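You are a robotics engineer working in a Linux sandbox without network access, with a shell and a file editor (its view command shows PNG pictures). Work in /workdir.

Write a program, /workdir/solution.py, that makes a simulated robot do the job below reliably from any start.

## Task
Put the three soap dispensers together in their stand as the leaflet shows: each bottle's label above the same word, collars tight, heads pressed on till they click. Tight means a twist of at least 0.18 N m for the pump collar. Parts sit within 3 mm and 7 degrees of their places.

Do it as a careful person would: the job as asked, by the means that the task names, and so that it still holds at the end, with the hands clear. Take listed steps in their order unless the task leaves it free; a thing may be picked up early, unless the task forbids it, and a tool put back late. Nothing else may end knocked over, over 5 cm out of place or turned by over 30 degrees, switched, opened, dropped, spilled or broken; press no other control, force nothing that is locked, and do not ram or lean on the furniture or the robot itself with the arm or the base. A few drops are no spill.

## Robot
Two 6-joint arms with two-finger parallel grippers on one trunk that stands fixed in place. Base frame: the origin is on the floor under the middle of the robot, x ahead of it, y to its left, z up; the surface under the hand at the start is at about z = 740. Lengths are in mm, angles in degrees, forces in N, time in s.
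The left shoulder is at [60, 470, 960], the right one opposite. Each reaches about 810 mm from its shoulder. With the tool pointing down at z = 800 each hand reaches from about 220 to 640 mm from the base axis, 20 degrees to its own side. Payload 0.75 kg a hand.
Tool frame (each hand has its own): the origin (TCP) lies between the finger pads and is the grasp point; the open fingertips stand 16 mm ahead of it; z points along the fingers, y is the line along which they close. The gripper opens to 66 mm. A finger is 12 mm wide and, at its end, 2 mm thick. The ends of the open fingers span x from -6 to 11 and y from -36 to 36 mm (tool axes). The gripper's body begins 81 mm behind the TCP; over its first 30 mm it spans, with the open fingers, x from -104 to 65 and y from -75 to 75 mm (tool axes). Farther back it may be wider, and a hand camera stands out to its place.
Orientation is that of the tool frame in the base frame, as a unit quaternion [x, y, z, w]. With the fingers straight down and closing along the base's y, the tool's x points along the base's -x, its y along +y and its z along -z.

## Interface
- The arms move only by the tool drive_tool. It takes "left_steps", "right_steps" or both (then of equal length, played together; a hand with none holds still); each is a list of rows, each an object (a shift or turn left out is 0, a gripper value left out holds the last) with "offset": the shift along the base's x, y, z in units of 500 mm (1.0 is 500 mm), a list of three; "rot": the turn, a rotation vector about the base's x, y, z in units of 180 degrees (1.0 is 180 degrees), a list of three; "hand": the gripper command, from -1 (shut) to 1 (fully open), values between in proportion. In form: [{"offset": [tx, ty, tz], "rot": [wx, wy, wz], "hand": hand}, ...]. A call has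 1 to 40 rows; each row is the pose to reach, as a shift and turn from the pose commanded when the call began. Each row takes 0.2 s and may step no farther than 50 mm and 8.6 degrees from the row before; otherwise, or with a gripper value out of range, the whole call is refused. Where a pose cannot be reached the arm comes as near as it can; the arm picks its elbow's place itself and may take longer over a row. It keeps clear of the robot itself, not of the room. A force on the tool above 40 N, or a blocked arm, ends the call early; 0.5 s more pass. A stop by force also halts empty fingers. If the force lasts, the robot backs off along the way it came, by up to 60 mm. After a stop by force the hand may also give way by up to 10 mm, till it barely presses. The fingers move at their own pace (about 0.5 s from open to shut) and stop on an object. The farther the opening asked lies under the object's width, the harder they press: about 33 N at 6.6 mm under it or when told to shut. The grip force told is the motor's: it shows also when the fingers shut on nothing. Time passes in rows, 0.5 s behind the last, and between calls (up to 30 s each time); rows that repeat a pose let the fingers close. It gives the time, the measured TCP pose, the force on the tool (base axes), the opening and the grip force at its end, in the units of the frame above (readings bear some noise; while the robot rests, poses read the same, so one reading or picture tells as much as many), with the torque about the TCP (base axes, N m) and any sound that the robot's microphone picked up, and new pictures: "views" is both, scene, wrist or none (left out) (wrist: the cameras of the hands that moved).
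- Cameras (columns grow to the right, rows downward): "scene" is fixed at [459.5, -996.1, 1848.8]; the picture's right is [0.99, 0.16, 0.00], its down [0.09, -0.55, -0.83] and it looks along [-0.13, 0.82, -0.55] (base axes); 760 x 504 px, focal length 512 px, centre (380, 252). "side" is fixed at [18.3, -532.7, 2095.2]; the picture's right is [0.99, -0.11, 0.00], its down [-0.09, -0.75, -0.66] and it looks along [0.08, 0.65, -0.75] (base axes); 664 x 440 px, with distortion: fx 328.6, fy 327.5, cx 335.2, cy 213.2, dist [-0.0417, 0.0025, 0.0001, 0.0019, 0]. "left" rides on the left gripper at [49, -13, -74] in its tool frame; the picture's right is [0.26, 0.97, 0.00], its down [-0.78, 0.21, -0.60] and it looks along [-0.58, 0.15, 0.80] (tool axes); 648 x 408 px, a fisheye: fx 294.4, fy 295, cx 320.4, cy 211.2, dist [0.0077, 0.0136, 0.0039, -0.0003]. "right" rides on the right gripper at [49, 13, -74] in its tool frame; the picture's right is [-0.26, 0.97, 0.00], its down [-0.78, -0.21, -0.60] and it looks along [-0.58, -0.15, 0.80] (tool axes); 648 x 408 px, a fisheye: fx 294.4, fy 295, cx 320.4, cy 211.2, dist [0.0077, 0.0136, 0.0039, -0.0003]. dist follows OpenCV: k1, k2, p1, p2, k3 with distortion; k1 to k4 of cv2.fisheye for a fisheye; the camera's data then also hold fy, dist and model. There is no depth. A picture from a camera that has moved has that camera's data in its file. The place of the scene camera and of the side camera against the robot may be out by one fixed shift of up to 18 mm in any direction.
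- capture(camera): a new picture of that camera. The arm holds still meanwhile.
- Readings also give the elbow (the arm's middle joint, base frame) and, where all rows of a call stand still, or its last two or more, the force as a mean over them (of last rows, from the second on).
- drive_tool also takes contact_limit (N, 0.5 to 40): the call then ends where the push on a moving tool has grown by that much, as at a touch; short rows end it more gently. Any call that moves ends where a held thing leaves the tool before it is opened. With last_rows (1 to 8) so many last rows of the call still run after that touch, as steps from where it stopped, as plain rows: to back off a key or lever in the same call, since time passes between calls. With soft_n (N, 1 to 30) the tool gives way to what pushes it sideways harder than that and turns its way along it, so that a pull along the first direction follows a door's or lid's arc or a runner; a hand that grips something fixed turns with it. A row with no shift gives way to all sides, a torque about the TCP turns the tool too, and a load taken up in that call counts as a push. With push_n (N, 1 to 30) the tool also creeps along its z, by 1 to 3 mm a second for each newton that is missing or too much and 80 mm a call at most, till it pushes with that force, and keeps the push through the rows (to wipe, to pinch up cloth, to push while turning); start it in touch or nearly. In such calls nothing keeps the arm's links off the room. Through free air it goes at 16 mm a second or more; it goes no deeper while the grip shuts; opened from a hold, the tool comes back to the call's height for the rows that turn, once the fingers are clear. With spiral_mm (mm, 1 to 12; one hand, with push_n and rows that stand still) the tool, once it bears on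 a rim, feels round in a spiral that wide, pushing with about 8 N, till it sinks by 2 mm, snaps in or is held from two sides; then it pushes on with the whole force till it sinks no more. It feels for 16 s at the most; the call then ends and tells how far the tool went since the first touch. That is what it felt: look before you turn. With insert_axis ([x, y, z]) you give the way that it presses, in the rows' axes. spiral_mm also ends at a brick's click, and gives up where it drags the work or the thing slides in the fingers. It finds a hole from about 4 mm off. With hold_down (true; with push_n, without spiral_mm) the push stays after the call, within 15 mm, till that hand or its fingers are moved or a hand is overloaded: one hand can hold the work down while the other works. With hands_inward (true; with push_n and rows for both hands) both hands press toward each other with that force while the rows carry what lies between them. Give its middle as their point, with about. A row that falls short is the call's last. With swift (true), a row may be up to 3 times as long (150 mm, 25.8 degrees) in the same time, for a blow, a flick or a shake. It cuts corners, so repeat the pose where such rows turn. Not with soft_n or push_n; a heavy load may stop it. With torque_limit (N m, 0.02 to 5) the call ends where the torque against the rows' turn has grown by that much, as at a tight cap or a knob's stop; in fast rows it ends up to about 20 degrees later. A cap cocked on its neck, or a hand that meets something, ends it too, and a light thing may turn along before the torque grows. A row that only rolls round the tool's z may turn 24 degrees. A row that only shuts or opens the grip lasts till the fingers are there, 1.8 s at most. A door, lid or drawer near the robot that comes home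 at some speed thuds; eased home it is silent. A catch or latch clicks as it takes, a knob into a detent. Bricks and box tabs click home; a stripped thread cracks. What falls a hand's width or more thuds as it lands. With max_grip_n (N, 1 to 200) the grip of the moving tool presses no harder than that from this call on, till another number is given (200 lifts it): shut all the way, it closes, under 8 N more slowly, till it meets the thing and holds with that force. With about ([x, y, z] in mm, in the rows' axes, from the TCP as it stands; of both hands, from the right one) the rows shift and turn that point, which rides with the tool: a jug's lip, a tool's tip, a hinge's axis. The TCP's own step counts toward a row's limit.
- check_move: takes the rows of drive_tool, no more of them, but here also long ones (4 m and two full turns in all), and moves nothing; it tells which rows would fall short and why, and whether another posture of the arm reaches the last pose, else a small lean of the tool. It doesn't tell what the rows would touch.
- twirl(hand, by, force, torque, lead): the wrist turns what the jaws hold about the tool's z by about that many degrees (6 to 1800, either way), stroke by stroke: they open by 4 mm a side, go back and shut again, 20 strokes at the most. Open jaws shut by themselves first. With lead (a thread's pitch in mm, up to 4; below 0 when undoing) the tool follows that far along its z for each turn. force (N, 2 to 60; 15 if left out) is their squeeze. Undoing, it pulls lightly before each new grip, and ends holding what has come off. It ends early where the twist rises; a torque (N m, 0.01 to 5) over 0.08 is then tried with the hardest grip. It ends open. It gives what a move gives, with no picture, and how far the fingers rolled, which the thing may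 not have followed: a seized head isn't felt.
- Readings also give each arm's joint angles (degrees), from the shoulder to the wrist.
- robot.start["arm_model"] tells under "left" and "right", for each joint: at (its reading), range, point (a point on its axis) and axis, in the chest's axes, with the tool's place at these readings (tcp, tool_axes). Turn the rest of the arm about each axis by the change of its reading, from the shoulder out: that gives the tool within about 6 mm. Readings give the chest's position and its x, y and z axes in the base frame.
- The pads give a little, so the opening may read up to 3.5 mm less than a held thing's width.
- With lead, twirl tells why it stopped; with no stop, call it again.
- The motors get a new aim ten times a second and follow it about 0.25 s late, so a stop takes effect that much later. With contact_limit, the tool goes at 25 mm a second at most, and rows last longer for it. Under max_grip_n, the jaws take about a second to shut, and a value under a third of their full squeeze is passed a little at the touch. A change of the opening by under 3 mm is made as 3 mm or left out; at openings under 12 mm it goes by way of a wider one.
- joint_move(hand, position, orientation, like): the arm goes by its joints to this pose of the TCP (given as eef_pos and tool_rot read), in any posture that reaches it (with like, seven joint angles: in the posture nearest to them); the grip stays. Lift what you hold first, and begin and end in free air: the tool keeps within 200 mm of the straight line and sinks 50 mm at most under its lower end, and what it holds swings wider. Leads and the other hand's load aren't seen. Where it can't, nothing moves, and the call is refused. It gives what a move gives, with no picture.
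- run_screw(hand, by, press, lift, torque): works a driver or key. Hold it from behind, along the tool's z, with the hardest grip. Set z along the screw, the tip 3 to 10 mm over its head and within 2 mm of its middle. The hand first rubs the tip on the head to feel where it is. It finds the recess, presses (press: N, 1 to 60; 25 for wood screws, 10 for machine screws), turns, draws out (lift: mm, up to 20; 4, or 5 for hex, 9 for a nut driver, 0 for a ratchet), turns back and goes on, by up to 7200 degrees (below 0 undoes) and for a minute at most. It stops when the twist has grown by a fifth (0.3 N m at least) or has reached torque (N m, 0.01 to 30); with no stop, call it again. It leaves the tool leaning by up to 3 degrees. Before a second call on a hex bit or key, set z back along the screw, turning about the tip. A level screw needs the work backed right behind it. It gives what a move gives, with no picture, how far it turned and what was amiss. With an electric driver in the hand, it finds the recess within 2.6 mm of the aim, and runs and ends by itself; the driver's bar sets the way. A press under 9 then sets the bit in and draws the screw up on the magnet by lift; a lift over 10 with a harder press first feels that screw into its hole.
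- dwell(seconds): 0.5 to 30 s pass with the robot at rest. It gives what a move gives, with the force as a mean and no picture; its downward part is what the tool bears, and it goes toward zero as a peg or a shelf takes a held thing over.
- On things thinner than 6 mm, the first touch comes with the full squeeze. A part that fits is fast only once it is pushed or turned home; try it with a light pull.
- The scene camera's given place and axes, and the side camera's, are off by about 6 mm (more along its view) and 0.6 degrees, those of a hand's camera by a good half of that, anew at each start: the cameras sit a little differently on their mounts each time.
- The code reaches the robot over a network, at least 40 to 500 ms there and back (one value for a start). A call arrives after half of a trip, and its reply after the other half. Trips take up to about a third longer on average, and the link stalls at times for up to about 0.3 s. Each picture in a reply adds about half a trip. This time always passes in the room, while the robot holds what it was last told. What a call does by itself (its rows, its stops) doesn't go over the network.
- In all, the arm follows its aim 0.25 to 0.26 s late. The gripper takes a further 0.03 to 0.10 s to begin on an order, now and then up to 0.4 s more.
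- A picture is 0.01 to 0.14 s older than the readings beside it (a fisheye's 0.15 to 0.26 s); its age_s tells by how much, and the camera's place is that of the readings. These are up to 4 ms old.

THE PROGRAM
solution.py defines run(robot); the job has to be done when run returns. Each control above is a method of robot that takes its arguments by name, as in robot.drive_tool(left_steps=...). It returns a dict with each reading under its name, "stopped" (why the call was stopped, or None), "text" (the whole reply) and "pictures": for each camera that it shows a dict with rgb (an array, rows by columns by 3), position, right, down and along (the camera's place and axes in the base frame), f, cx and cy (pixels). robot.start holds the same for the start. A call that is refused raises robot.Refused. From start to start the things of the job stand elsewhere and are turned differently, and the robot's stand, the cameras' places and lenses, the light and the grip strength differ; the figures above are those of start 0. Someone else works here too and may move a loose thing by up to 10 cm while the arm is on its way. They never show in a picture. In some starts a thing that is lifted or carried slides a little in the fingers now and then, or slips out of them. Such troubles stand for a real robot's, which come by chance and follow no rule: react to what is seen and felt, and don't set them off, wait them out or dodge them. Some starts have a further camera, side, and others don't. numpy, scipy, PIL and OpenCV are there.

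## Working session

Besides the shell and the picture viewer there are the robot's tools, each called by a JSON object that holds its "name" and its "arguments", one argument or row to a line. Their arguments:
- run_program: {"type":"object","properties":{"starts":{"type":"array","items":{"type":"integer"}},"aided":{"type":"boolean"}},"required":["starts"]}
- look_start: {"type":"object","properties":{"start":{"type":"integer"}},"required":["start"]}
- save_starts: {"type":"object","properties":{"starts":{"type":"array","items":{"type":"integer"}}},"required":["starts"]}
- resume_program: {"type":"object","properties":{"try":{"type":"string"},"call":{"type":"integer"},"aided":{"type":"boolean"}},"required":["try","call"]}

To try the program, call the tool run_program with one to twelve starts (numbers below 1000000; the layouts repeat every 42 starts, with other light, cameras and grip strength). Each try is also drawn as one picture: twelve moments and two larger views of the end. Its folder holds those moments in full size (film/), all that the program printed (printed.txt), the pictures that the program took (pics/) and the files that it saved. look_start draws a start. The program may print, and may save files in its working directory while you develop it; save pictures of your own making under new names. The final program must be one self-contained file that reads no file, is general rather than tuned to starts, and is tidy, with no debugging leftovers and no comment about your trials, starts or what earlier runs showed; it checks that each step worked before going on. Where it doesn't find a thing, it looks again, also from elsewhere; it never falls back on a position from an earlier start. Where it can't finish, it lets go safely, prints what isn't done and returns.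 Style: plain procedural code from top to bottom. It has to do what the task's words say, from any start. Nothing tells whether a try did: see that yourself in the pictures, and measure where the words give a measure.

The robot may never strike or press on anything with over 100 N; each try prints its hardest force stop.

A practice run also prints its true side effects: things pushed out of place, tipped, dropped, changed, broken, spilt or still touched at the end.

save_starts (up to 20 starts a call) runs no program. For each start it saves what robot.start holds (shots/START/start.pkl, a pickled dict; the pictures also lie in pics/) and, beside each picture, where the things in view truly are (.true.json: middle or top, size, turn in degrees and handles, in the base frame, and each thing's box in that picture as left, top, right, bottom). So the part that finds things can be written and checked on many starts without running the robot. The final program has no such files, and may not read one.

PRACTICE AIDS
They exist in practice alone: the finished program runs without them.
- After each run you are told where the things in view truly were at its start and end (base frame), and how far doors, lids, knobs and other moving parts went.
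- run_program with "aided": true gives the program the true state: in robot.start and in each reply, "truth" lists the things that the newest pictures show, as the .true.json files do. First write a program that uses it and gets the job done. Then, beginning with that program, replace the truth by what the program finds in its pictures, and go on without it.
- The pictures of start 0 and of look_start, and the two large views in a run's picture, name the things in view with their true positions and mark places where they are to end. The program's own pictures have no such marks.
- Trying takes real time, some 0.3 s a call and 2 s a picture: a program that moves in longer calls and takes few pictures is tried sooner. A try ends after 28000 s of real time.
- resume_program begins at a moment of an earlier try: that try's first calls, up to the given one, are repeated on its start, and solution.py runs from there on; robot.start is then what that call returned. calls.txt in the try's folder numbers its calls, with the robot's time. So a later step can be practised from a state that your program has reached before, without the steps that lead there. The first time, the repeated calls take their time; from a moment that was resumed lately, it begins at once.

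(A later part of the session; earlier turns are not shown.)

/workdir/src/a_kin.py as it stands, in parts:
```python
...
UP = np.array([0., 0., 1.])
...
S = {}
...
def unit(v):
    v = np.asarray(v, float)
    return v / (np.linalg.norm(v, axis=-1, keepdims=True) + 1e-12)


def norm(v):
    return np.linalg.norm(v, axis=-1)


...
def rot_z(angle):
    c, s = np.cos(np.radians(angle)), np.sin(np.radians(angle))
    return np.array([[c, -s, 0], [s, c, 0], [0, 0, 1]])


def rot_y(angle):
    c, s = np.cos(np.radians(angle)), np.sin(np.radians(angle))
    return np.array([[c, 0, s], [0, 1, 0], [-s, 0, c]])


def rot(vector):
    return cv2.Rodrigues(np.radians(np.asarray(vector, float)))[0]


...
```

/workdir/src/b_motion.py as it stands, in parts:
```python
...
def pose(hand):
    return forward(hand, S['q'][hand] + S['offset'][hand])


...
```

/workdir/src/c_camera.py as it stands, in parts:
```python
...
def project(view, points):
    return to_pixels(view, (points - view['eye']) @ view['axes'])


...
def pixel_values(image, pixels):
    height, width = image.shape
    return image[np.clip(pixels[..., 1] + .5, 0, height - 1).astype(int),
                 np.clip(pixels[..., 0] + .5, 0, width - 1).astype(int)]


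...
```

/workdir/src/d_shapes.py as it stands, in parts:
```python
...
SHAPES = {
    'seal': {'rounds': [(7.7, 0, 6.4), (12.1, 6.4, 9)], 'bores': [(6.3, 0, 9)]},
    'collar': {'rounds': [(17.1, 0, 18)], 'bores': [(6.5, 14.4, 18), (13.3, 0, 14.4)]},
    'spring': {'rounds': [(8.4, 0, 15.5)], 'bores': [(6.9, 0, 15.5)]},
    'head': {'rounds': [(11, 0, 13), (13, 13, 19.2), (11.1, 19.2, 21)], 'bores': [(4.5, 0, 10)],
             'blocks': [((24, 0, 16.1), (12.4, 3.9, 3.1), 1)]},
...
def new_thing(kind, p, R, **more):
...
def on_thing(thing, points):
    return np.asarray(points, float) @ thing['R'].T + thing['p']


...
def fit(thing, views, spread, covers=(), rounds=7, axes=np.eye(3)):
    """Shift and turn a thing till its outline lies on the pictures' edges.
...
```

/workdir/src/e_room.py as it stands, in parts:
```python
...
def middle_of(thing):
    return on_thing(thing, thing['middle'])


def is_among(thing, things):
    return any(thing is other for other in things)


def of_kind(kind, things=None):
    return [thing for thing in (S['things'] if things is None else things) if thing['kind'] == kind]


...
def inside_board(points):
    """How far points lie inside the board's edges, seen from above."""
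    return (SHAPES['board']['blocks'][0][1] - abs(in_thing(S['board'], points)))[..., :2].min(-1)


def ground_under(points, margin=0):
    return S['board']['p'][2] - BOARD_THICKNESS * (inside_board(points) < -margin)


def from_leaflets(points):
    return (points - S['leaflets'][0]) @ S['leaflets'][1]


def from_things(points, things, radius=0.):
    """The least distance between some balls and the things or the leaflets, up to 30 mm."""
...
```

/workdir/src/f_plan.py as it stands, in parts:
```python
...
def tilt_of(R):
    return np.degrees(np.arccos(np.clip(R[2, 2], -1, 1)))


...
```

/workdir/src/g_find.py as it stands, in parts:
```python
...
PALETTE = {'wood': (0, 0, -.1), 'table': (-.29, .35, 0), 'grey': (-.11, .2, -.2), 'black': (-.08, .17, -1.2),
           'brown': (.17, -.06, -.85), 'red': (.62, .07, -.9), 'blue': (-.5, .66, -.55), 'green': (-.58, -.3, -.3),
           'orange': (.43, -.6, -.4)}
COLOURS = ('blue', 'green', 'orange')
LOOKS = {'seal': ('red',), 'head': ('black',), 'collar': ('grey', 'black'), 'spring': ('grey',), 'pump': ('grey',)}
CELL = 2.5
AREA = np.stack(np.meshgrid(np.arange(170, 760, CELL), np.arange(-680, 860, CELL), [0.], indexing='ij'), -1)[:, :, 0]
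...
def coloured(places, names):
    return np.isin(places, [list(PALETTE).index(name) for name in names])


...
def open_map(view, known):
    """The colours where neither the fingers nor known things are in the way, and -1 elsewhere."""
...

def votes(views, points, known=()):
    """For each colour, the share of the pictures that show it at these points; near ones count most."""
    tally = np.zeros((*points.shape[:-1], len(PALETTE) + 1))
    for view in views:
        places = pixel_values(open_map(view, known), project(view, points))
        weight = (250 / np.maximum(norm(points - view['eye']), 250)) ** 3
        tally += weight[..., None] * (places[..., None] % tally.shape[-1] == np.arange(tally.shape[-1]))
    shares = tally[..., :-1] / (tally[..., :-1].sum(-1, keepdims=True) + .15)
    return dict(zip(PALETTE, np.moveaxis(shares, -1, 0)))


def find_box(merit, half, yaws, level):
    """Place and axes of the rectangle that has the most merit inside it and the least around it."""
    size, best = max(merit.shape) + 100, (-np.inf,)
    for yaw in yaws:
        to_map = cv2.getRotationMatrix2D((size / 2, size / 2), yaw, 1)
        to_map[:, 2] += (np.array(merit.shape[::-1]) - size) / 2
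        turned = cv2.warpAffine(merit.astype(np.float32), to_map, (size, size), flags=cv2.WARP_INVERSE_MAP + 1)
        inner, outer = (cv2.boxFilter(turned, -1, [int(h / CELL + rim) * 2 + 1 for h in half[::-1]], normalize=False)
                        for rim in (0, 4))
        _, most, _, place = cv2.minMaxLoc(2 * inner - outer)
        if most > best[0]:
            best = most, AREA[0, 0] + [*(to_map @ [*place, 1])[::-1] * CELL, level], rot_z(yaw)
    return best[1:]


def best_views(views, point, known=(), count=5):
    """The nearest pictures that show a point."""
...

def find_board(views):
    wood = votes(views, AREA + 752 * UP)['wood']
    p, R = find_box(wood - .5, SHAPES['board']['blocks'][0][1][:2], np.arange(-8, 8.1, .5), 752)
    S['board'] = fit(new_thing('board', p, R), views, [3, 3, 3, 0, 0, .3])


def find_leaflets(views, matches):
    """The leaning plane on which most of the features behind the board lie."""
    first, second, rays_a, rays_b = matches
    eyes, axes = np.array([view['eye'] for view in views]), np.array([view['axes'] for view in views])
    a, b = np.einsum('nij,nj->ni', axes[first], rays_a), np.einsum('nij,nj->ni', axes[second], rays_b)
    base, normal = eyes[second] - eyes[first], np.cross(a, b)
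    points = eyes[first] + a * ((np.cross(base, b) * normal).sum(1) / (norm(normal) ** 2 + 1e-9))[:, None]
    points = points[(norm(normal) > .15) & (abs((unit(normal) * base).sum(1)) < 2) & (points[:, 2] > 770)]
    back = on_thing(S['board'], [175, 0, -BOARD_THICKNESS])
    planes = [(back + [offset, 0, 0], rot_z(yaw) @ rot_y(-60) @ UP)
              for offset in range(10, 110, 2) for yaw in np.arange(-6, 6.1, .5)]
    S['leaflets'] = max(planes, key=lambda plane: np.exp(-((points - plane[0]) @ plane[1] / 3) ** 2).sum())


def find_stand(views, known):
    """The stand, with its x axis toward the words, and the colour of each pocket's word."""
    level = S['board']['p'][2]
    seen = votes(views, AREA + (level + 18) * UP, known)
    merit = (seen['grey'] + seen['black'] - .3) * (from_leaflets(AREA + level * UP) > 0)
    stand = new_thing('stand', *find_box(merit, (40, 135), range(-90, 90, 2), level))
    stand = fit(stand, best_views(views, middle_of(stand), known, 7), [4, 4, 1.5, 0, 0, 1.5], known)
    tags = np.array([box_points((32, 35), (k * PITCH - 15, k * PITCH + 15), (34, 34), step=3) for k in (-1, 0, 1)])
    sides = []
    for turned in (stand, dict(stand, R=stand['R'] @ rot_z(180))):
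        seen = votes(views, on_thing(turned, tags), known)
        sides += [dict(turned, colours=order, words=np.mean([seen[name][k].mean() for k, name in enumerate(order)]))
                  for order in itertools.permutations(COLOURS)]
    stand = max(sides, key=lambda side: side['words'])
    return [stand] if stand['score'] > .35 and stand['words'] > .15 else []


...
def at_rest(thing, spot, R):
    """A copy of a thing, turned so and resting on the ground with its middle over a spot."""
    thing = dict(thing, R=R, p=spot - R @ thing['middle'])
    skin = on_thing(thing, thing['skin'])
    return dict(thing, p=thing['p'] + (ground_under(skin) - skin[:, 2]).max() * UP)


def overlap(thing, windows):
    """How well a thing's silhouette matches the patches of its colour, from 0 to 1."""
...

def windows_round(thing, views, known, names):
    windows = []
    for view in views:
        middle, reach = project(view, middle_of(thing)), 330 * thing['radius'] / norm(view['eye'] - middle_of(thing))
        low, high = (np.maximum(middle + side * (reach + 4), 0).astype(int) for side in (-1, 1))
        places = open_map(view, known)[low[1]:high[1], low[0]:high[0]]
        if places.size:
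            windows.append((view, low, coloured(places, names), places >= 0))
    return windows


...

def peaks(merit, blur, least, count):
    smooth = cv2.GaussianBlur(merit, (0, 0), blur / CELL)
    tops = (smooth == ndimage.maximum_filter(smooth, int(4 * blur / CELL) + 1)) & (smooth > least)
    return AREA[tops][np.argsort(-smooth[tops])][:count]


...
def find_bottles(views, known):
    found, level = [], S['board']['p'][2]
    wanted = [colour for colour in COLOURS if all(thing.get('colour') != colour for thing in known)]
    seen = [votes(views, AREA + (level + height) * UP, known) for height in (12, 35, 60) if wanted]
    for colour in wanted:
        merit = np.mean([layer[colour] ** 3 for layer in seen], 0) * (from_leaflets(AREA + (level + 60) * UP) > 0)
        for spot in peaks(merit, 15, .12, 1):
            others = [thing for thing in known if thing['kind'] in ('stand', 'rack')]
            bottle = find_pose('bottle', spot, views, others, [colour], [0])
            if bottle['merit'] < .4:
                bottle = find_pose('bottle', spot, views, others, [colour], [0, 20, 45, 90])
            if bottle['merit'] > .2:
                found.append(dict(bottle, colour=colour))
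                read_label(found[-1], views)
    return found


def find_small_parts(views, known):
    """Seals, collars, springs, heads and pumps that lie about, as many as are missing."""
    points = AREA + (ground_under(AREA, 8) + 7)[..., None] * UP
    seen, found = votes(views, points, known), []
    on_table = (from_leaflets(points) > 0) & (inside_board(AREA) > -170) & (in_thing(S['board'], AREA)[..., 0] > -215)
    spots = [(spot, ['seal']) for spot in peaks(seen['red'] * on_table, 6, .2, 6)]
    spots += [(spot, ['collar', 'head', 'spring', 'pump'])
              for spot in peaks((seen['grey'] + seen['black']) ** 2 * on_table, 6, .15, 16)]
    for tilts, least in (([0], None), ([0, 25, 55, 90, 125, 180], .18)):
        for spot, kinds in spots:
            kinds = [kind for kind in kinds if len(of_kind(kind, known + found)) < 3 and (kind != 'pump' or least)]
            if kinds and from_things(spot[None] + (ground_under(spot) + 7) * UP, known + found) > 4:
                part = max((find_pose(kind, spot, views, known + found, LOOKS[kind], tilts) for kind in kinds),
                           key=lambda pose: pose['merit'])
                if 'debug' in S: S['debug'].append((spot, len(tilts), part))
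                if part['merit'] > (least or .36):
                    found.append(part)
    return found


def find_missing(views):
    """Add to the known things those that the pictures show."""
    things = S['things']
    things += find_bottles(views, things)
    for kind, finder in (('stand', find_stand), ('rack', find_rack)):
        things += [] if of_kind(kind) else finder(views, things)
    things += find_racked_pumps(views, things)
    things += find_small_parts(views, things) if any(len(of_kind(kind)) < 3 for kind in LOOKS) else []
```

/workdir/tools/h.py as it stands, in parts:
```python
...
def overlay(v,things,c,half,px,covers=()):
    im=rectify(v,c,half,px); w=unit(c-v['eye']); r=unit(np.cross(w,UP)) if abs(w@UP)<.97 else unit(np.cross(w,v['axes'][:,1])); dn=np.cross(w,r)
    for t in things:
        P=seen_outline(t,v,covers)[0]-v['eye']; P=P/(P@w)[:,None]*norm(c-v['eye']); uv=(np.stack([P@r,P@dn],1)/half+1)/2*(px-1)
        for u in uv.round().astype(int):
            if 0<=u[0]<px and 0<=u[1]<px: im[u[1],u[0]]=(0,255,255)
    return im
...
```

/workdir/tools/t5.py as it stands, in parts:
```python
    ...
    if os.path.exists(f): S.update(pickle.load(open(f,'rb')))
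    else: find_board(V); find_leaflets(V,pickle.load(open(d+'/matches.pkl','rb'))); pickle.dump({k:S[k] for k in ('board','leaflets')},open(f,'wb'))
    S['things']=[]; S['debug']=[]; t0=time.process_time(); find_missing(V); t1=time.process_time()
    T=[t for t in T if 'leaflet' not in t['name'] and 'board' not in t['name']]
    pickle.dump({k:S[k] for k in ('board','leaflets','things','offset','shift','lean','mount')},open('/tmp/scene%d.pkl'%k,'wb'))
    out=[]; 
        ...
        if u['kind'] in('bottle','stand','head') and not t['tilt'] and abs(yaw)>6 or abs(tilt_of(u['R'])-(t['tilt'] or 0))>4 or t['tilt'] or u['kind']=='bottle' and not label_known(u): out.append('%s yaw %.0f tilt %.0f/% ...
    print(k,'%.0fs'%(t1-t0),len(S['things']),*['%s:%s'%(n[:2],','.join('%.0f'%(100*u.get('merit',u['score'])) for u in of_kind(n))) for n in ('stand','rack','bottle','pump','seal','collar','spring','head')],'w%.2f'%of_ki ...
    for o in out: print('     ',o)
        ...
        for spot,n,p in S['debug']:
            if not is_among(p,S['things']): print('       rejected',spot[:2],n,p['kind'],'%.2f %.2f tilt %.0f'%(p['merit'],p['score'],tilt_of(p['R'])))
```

View /workdir/view/a.png

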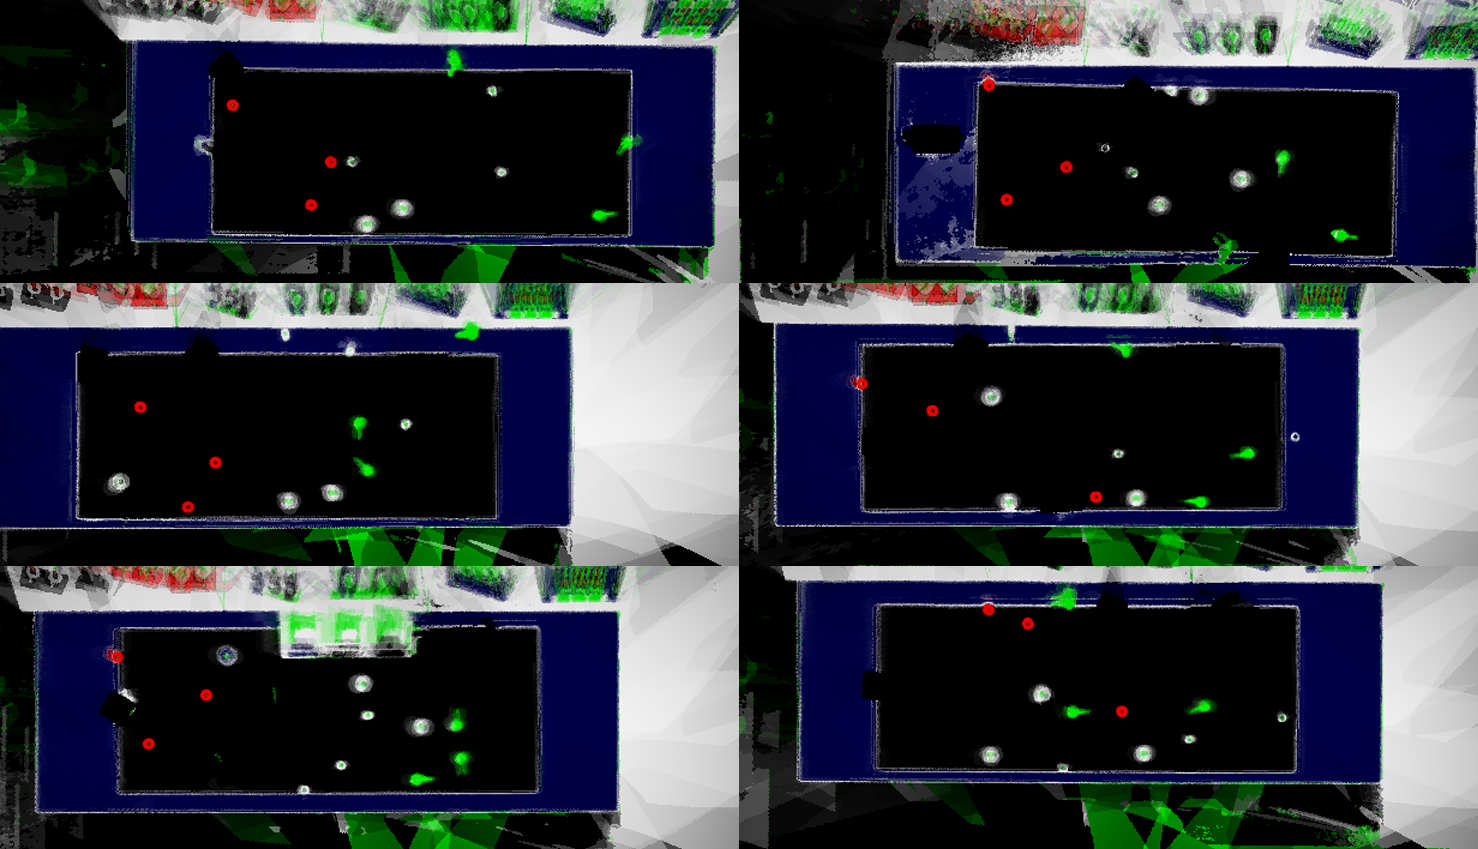

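```bash
cd /workdir; kill -- -$(cat /tmp/bash_jobs.1000/4642b7c4162f/pid) 2>/dev/null; python - <<'EOF'
p='src/g_find.py'; s=open(p).read()
def between(a,b,new):
    global s
    i=s.index(a); j=s.index(b,i); s=s[:i]+new+s[j:]
between("LOOKS =","CELL =","")
s=s.replace("COLOURS = ('blue', 'green', 'orange')\n","COLOURS = ('blue', 'green', 'orange')\nSMALL = ('seal', 'pump', 'collar', 'spring', 'head')\n")
between("def votes(","def find_box",'''def votes(views, points, known=()):
    """For each colour, the share of the pictures that show it at these points; near ones count most."""
    flat = points.reshape(-1, 3).astype(np.float32)
    tally = np.zeros((len(PALETTE) + 1, len(flat)), np.float32)
    for view in views:
        weight = (62500 / np.maximum(((flat - view['eye'].astype(np.float32)) ** 2).sum(1), 62500)) ** 1.5
        near = np.flatnonzero(weight > .08)
        tally[pixel_values(open_map(view, known), project(view, flat[near])), near] += weight[near]
    return dict(zip(PALETTE, (tally[:-1] / (tally[:-1].sum(0) + .15)).reshape(-1, *points.shape[:-1])))


''')
between("def find_board(","def find_leaflets",'''def find_board(views):
    """The board, and the part of the area that the table takes up."""
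    seen = votes(views, AREA + 748 * UP)
    p, R = find_box(seen['wood'] - .5, SHAPES['board']['blocks'][0][1][:2], np.arange(-8, 8.1, .5), 752)
    S['board'] = fit(new_thing('board', p, R), views, [3, 3, 3, 0, 0, .3])
    table = ndimage.binary_opening(seen['table'] > .6, iterations=2) & (inside_board(AREA) > -350)
    corners = cv2.convexHull(np.argwhere(table | (inside_board(AREA) > -20))[:, ::-1].astype(np.int32))
    S['table'] = ndimage.binary_erosion(cv2.fillConvexPoly(np.zeros(table.shape), corners, 1), iterations=2)


''')
s=s.replace("merit = (seen['grey'] + seen['black'] - .3) * (from_leaflets(AREA + level * UP) > 0)","merit = (seen['grey'] + seen['black'] - .3) * (S['table'] & (from_leaflets(AREA + (level - 20) * UP) > 0))")
between("def windows_round(","def peaks(",'''def windows_round(middle, radius, views, known, names):
    """In each picture, the filled patches of some colours about a place."""
    windows = []
    for view in views:
        scale = 294 / norm(view['eye'] - middle)
        low, high = (np.maximum(project(view, middle) + side * scale * radius, 0).astype(int) for side in (-1, 1))
        places = open_map(view, known)[low[1]:high[1], low[0]:high[0]]
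        if min(places.shape) > 4:
            shown = coloured(places, names).astype(np.uint8)
            for way, size in ((cv2.MORPH_CLOSE, 3 * scale), (cv2.MORPH_OPEN, 2 * scale)):
                shown = cv2.morphologyEx(shown, way, np.ones([int(size / 2) * 2 + 3] * 2))
                shown = ndimage.binary_fill_holes(shown).astype(np.uint8)
            windows.append((view, low, (shown > 0) & (places >= 0), places >= 0))
    return windows


def match_silhouette(thing, spot, tilt, windows):
    """The resting pose near a spot, leaning by about so much, whose silhouette matches best."""
    spins = {'bottle': range(0, 90, 18), 'head': range(0, 360, 24)}.get(thing['kind'], [0])
    lean, random = bool(tilt % 180), np.random.default_rng(0)
    guesses = [at_rest(thing, spot, rot_z(yaw) @ rot_y(tilt) @ rot_z(spin))
               for yaw in range(0, 360 if lean else 1, 20) for spin in spins[::1 + 2 * lean]]
    best = max((dict(guess, match=overlap(guess, windows)) for guess in guesses), key=lambda guess: guess['match'])
    for size in np.geomspace(.3, .03, 130 if lean else 40):
        turn = rot(random.normal(0, 70 * size, 3) * [lean, lean, 1])
        guess = at_rest(thing, middle_of(best) + random.normal(0, size * thing['radius'] / 2, 3), turn @ best['R'])
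        guess['match'] = overlap(guess, windows)
        best = max(best, guess, key=lambda pose: pose['match'])
    return dict(best, lean=lean)


def find_pose(kinds, spot, views, known, names, tilts):
    """Of some kinds of thing, leaning by one of the tilts, what best explains the pictures at a spot."""
    things = [at_rest(new_thing(kind, spot, np.eye(3)), spot, np.eye(3)) for kind in kinds]
    big = 'bottle' in kinds
    middle = spot + (ground_under(spot) + (40 if big else 9)) * UP
    views, best = best_views(views, middle, known), {'merit': 0}
    windows = windows_round(middle, 85 if big else 60 if 'pump' in kinds else 32, views, known, names)
    guesses = [match_silhouette(thing, spot, tilt, windows) for thing in things for tilt in tilts]
    for guess in sorted(guesses, key=lambda pose: -pose['match'])[:4]:
        if guess['match'] > max(.25, best.get('match', 0) - .1):
            lean, turns = guess['lean'], guess['lean'] or guess['kind'] in ('bottle', 'head')
            guess = fit(guess, views, [2.5 + big, 2.5 + big, 1.5 + lean, 5 * lean, 5 * lean, 4 * turns], known)
            guess['merit'] = guess['score'] * (guess['match'] + overlap(guess, windows)) / 2 - .02 * lean
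            best = max(best, guess, key=lambda pose: pose['merit'])
    return best


''')
s=s.replace("""        for view in views:
            facing = unit(view['eye'] - on_thing(turned, [25, 0, 55])) @ turned['R'][:, 0]
            inner, outer = (pixel_values(open_map(view, ()), project(view, on_thing(turned, points)))
                            for points in (patch, frame))
            if facing > .15:
""","""        for view in views:
            facing = unit(view['eye'] - on_thing(turned, [25, 0, 55])) @ turned['R'][:, 0]
            if facing > .15:
                inner, outer = (pixel_values(open_map(view, ()), project(view, on_thing(turned, points)))
                                for points in (patch, frame))
""")
s=s.replace("find_pose('bottle', spot","find_pose(['bottle'], spot")
between("def find_small_parts(","def find_missing",'''def find_small_parts(views, known):
    """Seals, collars, springs, heads and pumps that lie about, as many as are missing."""
    inside, level, found = inside_board(AREA), S['board']['p'][2], []
    high, low = (votes(views, AREA + (level + height) * UP, known) for height in (7, -5))
    high['grey'] += high['table'] * (inside > 8)
    high['red'] *= 1.5
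    free = S['table'] & (from_leaflets(AREA + (level - 5) * UP) > 3)
    spots = []
    for names, kinds in ((('red',), ['seal']), (('grey', 'black'), ['collar', 'head', 'spring', 'pump'])):
        merit = np.maximum(sum(high[name] for name in names) * (inside > -12), sum(low[name] for name in names) * (inside < 3))
        spots += [(spot, names + ('table',) * int(len(names) > 1 and inside_board(spot) > 35), kinds)
                  for spot in peaks(merit ** 2 * free, 5.5, .1, 5 * len(kinds))]
    for tilts, least in (([0], .33), ([0, 25, 55, 90, 125, 180], .17)):
        parts = []
        for spot, names, kinds in spots:
            kinds = [kind for kind in kinds if len(of_kind(kind, known + found)) < 3 and (kind != 'pump' or any(tilts))]
            if kinds and from_things(spot[None] + (ground_under(spot) + 7) * UP, known + found) > 4:
                parts.append(find_pose(kinds, spot, views, known + found, names, tilts))
                if 'debug' in S: S['debug'].append((spot, len(tilts), parts[-1]))
        for part in sorted(parts, key=lambda pose: -pose['merit']):
            if (part['merit'] > least * (.75 if part.get('kind') == 'spring' else 1) and len(of_kind(part['kind'], known + found)) < 3
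                    and from_things(middle_of(part)[None], found) > 5):
                found.append(part)
    return found


''')
s=s.replace("for kind in LOOKS)","for kind in SMALL)")
open(p,'w').write(s)
EOF
rm -f runs/*/room.pkl; python - <<'EOF'
p='/workdir/tools/t5.py'; s=open(p).read()
s=s.replace("for k in ('board','leaflets')},open(f","for k in ('board','leaflets','table')},open(f").replace("('board','leaflets','things'","('board','leaflets','table','things'")
s=s.replace("""            if not is_among(p,S['things']): print('       rejected',spot[:2],n,p['kind'],'%.2f %.2f tilt %.0f'%(p['merit'],p['score'],tilt_of(p['R'])))""","""            if not is_among(p,S['things']) and p['merit']>.1: print('       rejected',spot[:2],n,p['kind'],'%.2f %.2f tilt %.0f'%(p['merit'],p['score'],tilt_of(p['R'])))""")
s=s.replace("    print(k,'%.0fs'","""    ims=[]
    for t in S['things']:
        if t['kind'] in('rack','stand','pump'): continue
        v=best_views(V,middle_of(t),[u for u in S['things'] if u is not t],1) or V; im=overlay(v[0],[t],middle_of(t),t['radius']*1.35,96); cv2.putText(im,'%d %s %.0f'%(k,t['kind'][:2],tilt_of(t['R'])),(0,10),0,.4,(255,255,0)); ims.append(im)
    Image.fromarray(np.hstack(ims+[np.zeros((96,96,3),np.uint8)]*(15-len(ims)))).save('/tmp/row%d.png'%k)
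    print(k,'%.0fs'""")
open(p,'w').write(s)
EOF
cat > tools/rows.py <<'EOF'
import sys,numpy as np
from PIL import Image
Image.fromarray(np.vstack([np.array(Image.open('/tmp/row%s.png'%k)) for k in sys.argv[1:]])).save('/workdir/view/a.png')
EOF
(python tools/t5.py 0 3 5 15 17 > /tmp/a.txt 2>&1 & python tools/t5.py 18 21 24 32 33 > /tmp/b.txt 2>&1; wait); cat /tmp/a.txt /tmp/b.txt; python tools/rows.py 0 3 5 15 17 18 21 24 32 33
```

```text
0 17s 20 st:60 ra:50 bo:47,21,47 pu:65,60,64 se:62,60,59 co:49,46,42 sp:37,33,25 he:53,52,45 w0.73 bgo
      bottle yaw 48 tilt 88/90 0.39 [ 0.   -0.   -0.55 -0.97]
3 41s 19 st:62 ra:57 bo:46,51,51 pu:62,65,67 se:63,60,60 co:50,46 sp:39,35,25 he:47,46,38 w0.82 bgo
      MISSED pump collar [450.0, 435.0, 756.0] tilt 29
       rejected [ 567.5 -167.5] 1 spring 0.25 0.43 tilt 0
       rejected [462.5 442.5] 1 collar 0.13 0.41 tilt 0
       rejected [445.  432.5] 1 collar 0.13 0.39 tilt 0
       rejected [ 667.5 -117.5] 1 head 0.12 0.31 tilt 0
       rejected [667.5 -87.5] 1 head 0.11 0.30 tilt 0
       rejected [667.5 -52.5] 1 head 0.15 0.37 tilt 0
       rejected [ 445.  -632.5] 6 collar 0.10 0.20 tilt 130
       rejected [462.5 442.5] 6 collar 0.11 0.34 tilt 138
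       rejected [445.  432.5] 6 collar 0.11 0.32 tilt 85
       rejected [667.5 -87.5] 6 collar 0.12 0.24 tilt 43
       rejected [667.5 -52.5] 6 collar 0.13 0.29 tilt 135
5 46s 19 st:63 ra:49 bo:42,28,47 pu:64,67,68 se:65,63,61 co:53,46,46 sp:36,27 he:51,49,28 w0.78 bgo
      MISSED pump spring [447.0, 99.0, 760.0] tilt 0
      bottle yaw 114 tilt 91/90 0.47 [ 0.    0.   -0.81 -1.49]
      head yaw -168 tilt 13/0 0.55 
       rejected [ 245. -160.] 1 head 0.30 0.59 tilt 0
       rejected [227.5 252.5] 1 collar 0.19 0.30 tilt 0
       rejected [227.5 300. ] 1 collar 0.15 0.29 tilt 0
       rejected [227.5 205. ] 1 head 0.10 0.29 tilt 0
       rejected [227.5 252.5] 6 head 0.15 0.30 tilt 68
       rejected [ 217.5 -482.5] 6 head 0.16 0.44 tilt 113
       rejected [227.5 205. ] 6 head 0.11 0.36 tilt 96
15 19s 20 st:59 ra:54 bo:47,51,46 pu:65,66,62 se:64,61,60 co:53,46,45 sp:46,45,43 he:56,53,51 w0.61 bgo
17 57s 20 st:61 ra:52 bo:38,50,47 pu:62,64,63 se:62,62,59 co:47,45,32 sp:28,21,21 he:47,37,25 w0.73 bgo
      bottle yaw -0 tilt 48/45 0.60 [ 0.83 -7.47 -2.65  0.  ]
      spring yaw 48 tilt 152/0 0.47 
      collar yaw 39 tilt 45/34 0.53 
18 60s 20 st:58 ra:52 bo:35,43,39 pu:65,63,64 se:60,59,57 co:47,46,21 sp:40,39,28 he:51,40,28 w0.74 bgo
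      bottle yaw -5 tilt 0/0 0.58 [ 0.   -2.77 -0.   -0.43]
      bottle yaw 7 tilt 0/0 0.58 [ 1.08 -0.2  -0.33 -0.96]
      MISSED pump head [653.0, 169.0, 749.0] tilt 80
      MISSED pump collar [626.0, 420.0, 761.0] tilt 0
21 15s 20 st:59 ra:52 bo:51,51,25 pu:63,62,64 se:64,59,58 co:42,41,40 sp:30,29,25 he:53,47,47 w0.51 bgo
      bottle yaw -104 tilt 89/90 0.48 [ 0.    0.   -2.82 -1.03]
24 71s 19 st:65 ra:57 bo:39,51,42 pu:60,62,53 se:62,62,61 co:52,46,44 sp:44,33 he:54,52,21 w0.79 bgo
      MISSED pump spring [652.0, 265.0, 748.0] tilt 180
      head yaw 8 tilt 0/180 0.49 
       rejected [ 657.5 -122.5] 1 head 0.21 0.49 tilt 0
       rejected [652.5 265. ] 1 head 0.15 0.30 tilt 0
       rejected [ 670. -195.] 1 head 0.16 0.37 tilt 0
       rejected [ 670. -270.] 1 collar 0.18 0.36 tilt 0
       rejected [670.  95.] 1 collar 0.17 0.31 tilt 0
       rejected [670.   57.5] 1 collar 0.13 0.30 tilt 0
       rejected [670.   0.] 1 head 0.11 0.25 tilt 0
       rejected [667.5 212.5] 1 head 0.14 0.29 tilt 0
       rejected [667.5 187.5] 1 head 0.14 0.35 tilt 0
       rejected [667.5 130. ] 1 head 0.15 0.35 tilt 0
       rejected [667.5 150. ] 1 head 0.13 0.28 tilt 0
       rejected [667.5 317.5] 1 collar 0.10 0.20 tilt 0
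       rejected [652.5 265. ] 6 head 0.16 0.33 tilt 12
       rejected [ 670. -195.] 6 head 0.15 0.36 tilt 32
       rejected [ 670. -270.] 6 head 0.17 0.41 tilt 18
       rejected [670.  95.] 6 head 0.18 0.35 tilt 180
       rejected [670.   57.5] 6 head 0.13 0.32 tilt 121
       rejected [670.   0.] 6 head 0.12 0.29 tilt 114
       rejected [667.5 212.5] 6 head 0.13 0.30 tilt 9
       rejected [667.5 187.5] 6 head 0.15 0.37 tilt 14
       rejected [667.5 130. ] 6 head 0.16 0.35 tilt 0
       rejected [667.5 150. ] 6 head 0.14 0.28 tilt 0
       rejected [667.5 317.5] 6 head 0.12 0.26 tilt 180
32 57s 19 st:63 ra:58 bo:47,46,45 pu:63,66,61 se:62,61,59 co:52,47,45 sp:35,32 he:52,48,29 w0.76 bgo
      MISSED pump spring [655.0, 295.0, 748.0] tilt 90
      spring yaw 96 tilt 0/180 0.52 
       rejected [622.5  55. ] 1 head 0.29 0.62 tilt 0
       rejected [660.  292.5] 1 head 0.13 0.31 tilt 0
       rejected [ 667.5 -407.5] 1 head 0.16 0.36 tilt 0
       rejected [ 667.5 -387.5] 1 head 0.21 0.41 tilt 0
       rejected [ 667.5 -340. ] 1 head 0.19 0.40 tilt 0
       rejected [ 667.5 -257.5] 1 head 0.14 0.30 tilt 0
       rejected [ 667.5 -285. ] 1 head 0.15 0.33 tilt 0
       rejected [ 667.5 -212.5] 1 collar 0.12 0.23 tilt 0
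       rejected [ 667.5 -172.5] 1 head 0.18 0.34 tilt 0
       rejected [660.  292.5] 6 head 0.13 0.31 tilt 15
       rejected [ 667.5 -407.5] 6 head 0.18 0.40 tilt 173
       rejected [ 667.5 -387.5] 6 head 0.21 0.41 tilt 0
       rejected [ 667.5 -340. ] 6 head 0.18 0.39 tilt 180
       rejected [ 667.5 -257.5] 6 head 0.15 0.33 tilt 160
       rejected [ 667.5 -285. ] 6 head 0.20 0.41 tilt 180
       rejected [ 667.5 -212.5] 6 head 0.18 0.35 tilt 180
       rejected [ 667.5 -172.5] 6 head 0.18 0.34 tilt 0
       rejected [635. 180.] 6 head 0.16 0.31 tilt 141
       rejected [635. 205.] 6 head 0.12 0.24 tilt 134
33 16s 20 st:62 ra:58 bo:46,50,53 pu:64,66,69 se:61,58,57 co:56,52,44 sp:33,30,27 he:52,47,35 w0.79 bgo
      head yaw 7 tilt 0/0 0.61 
```

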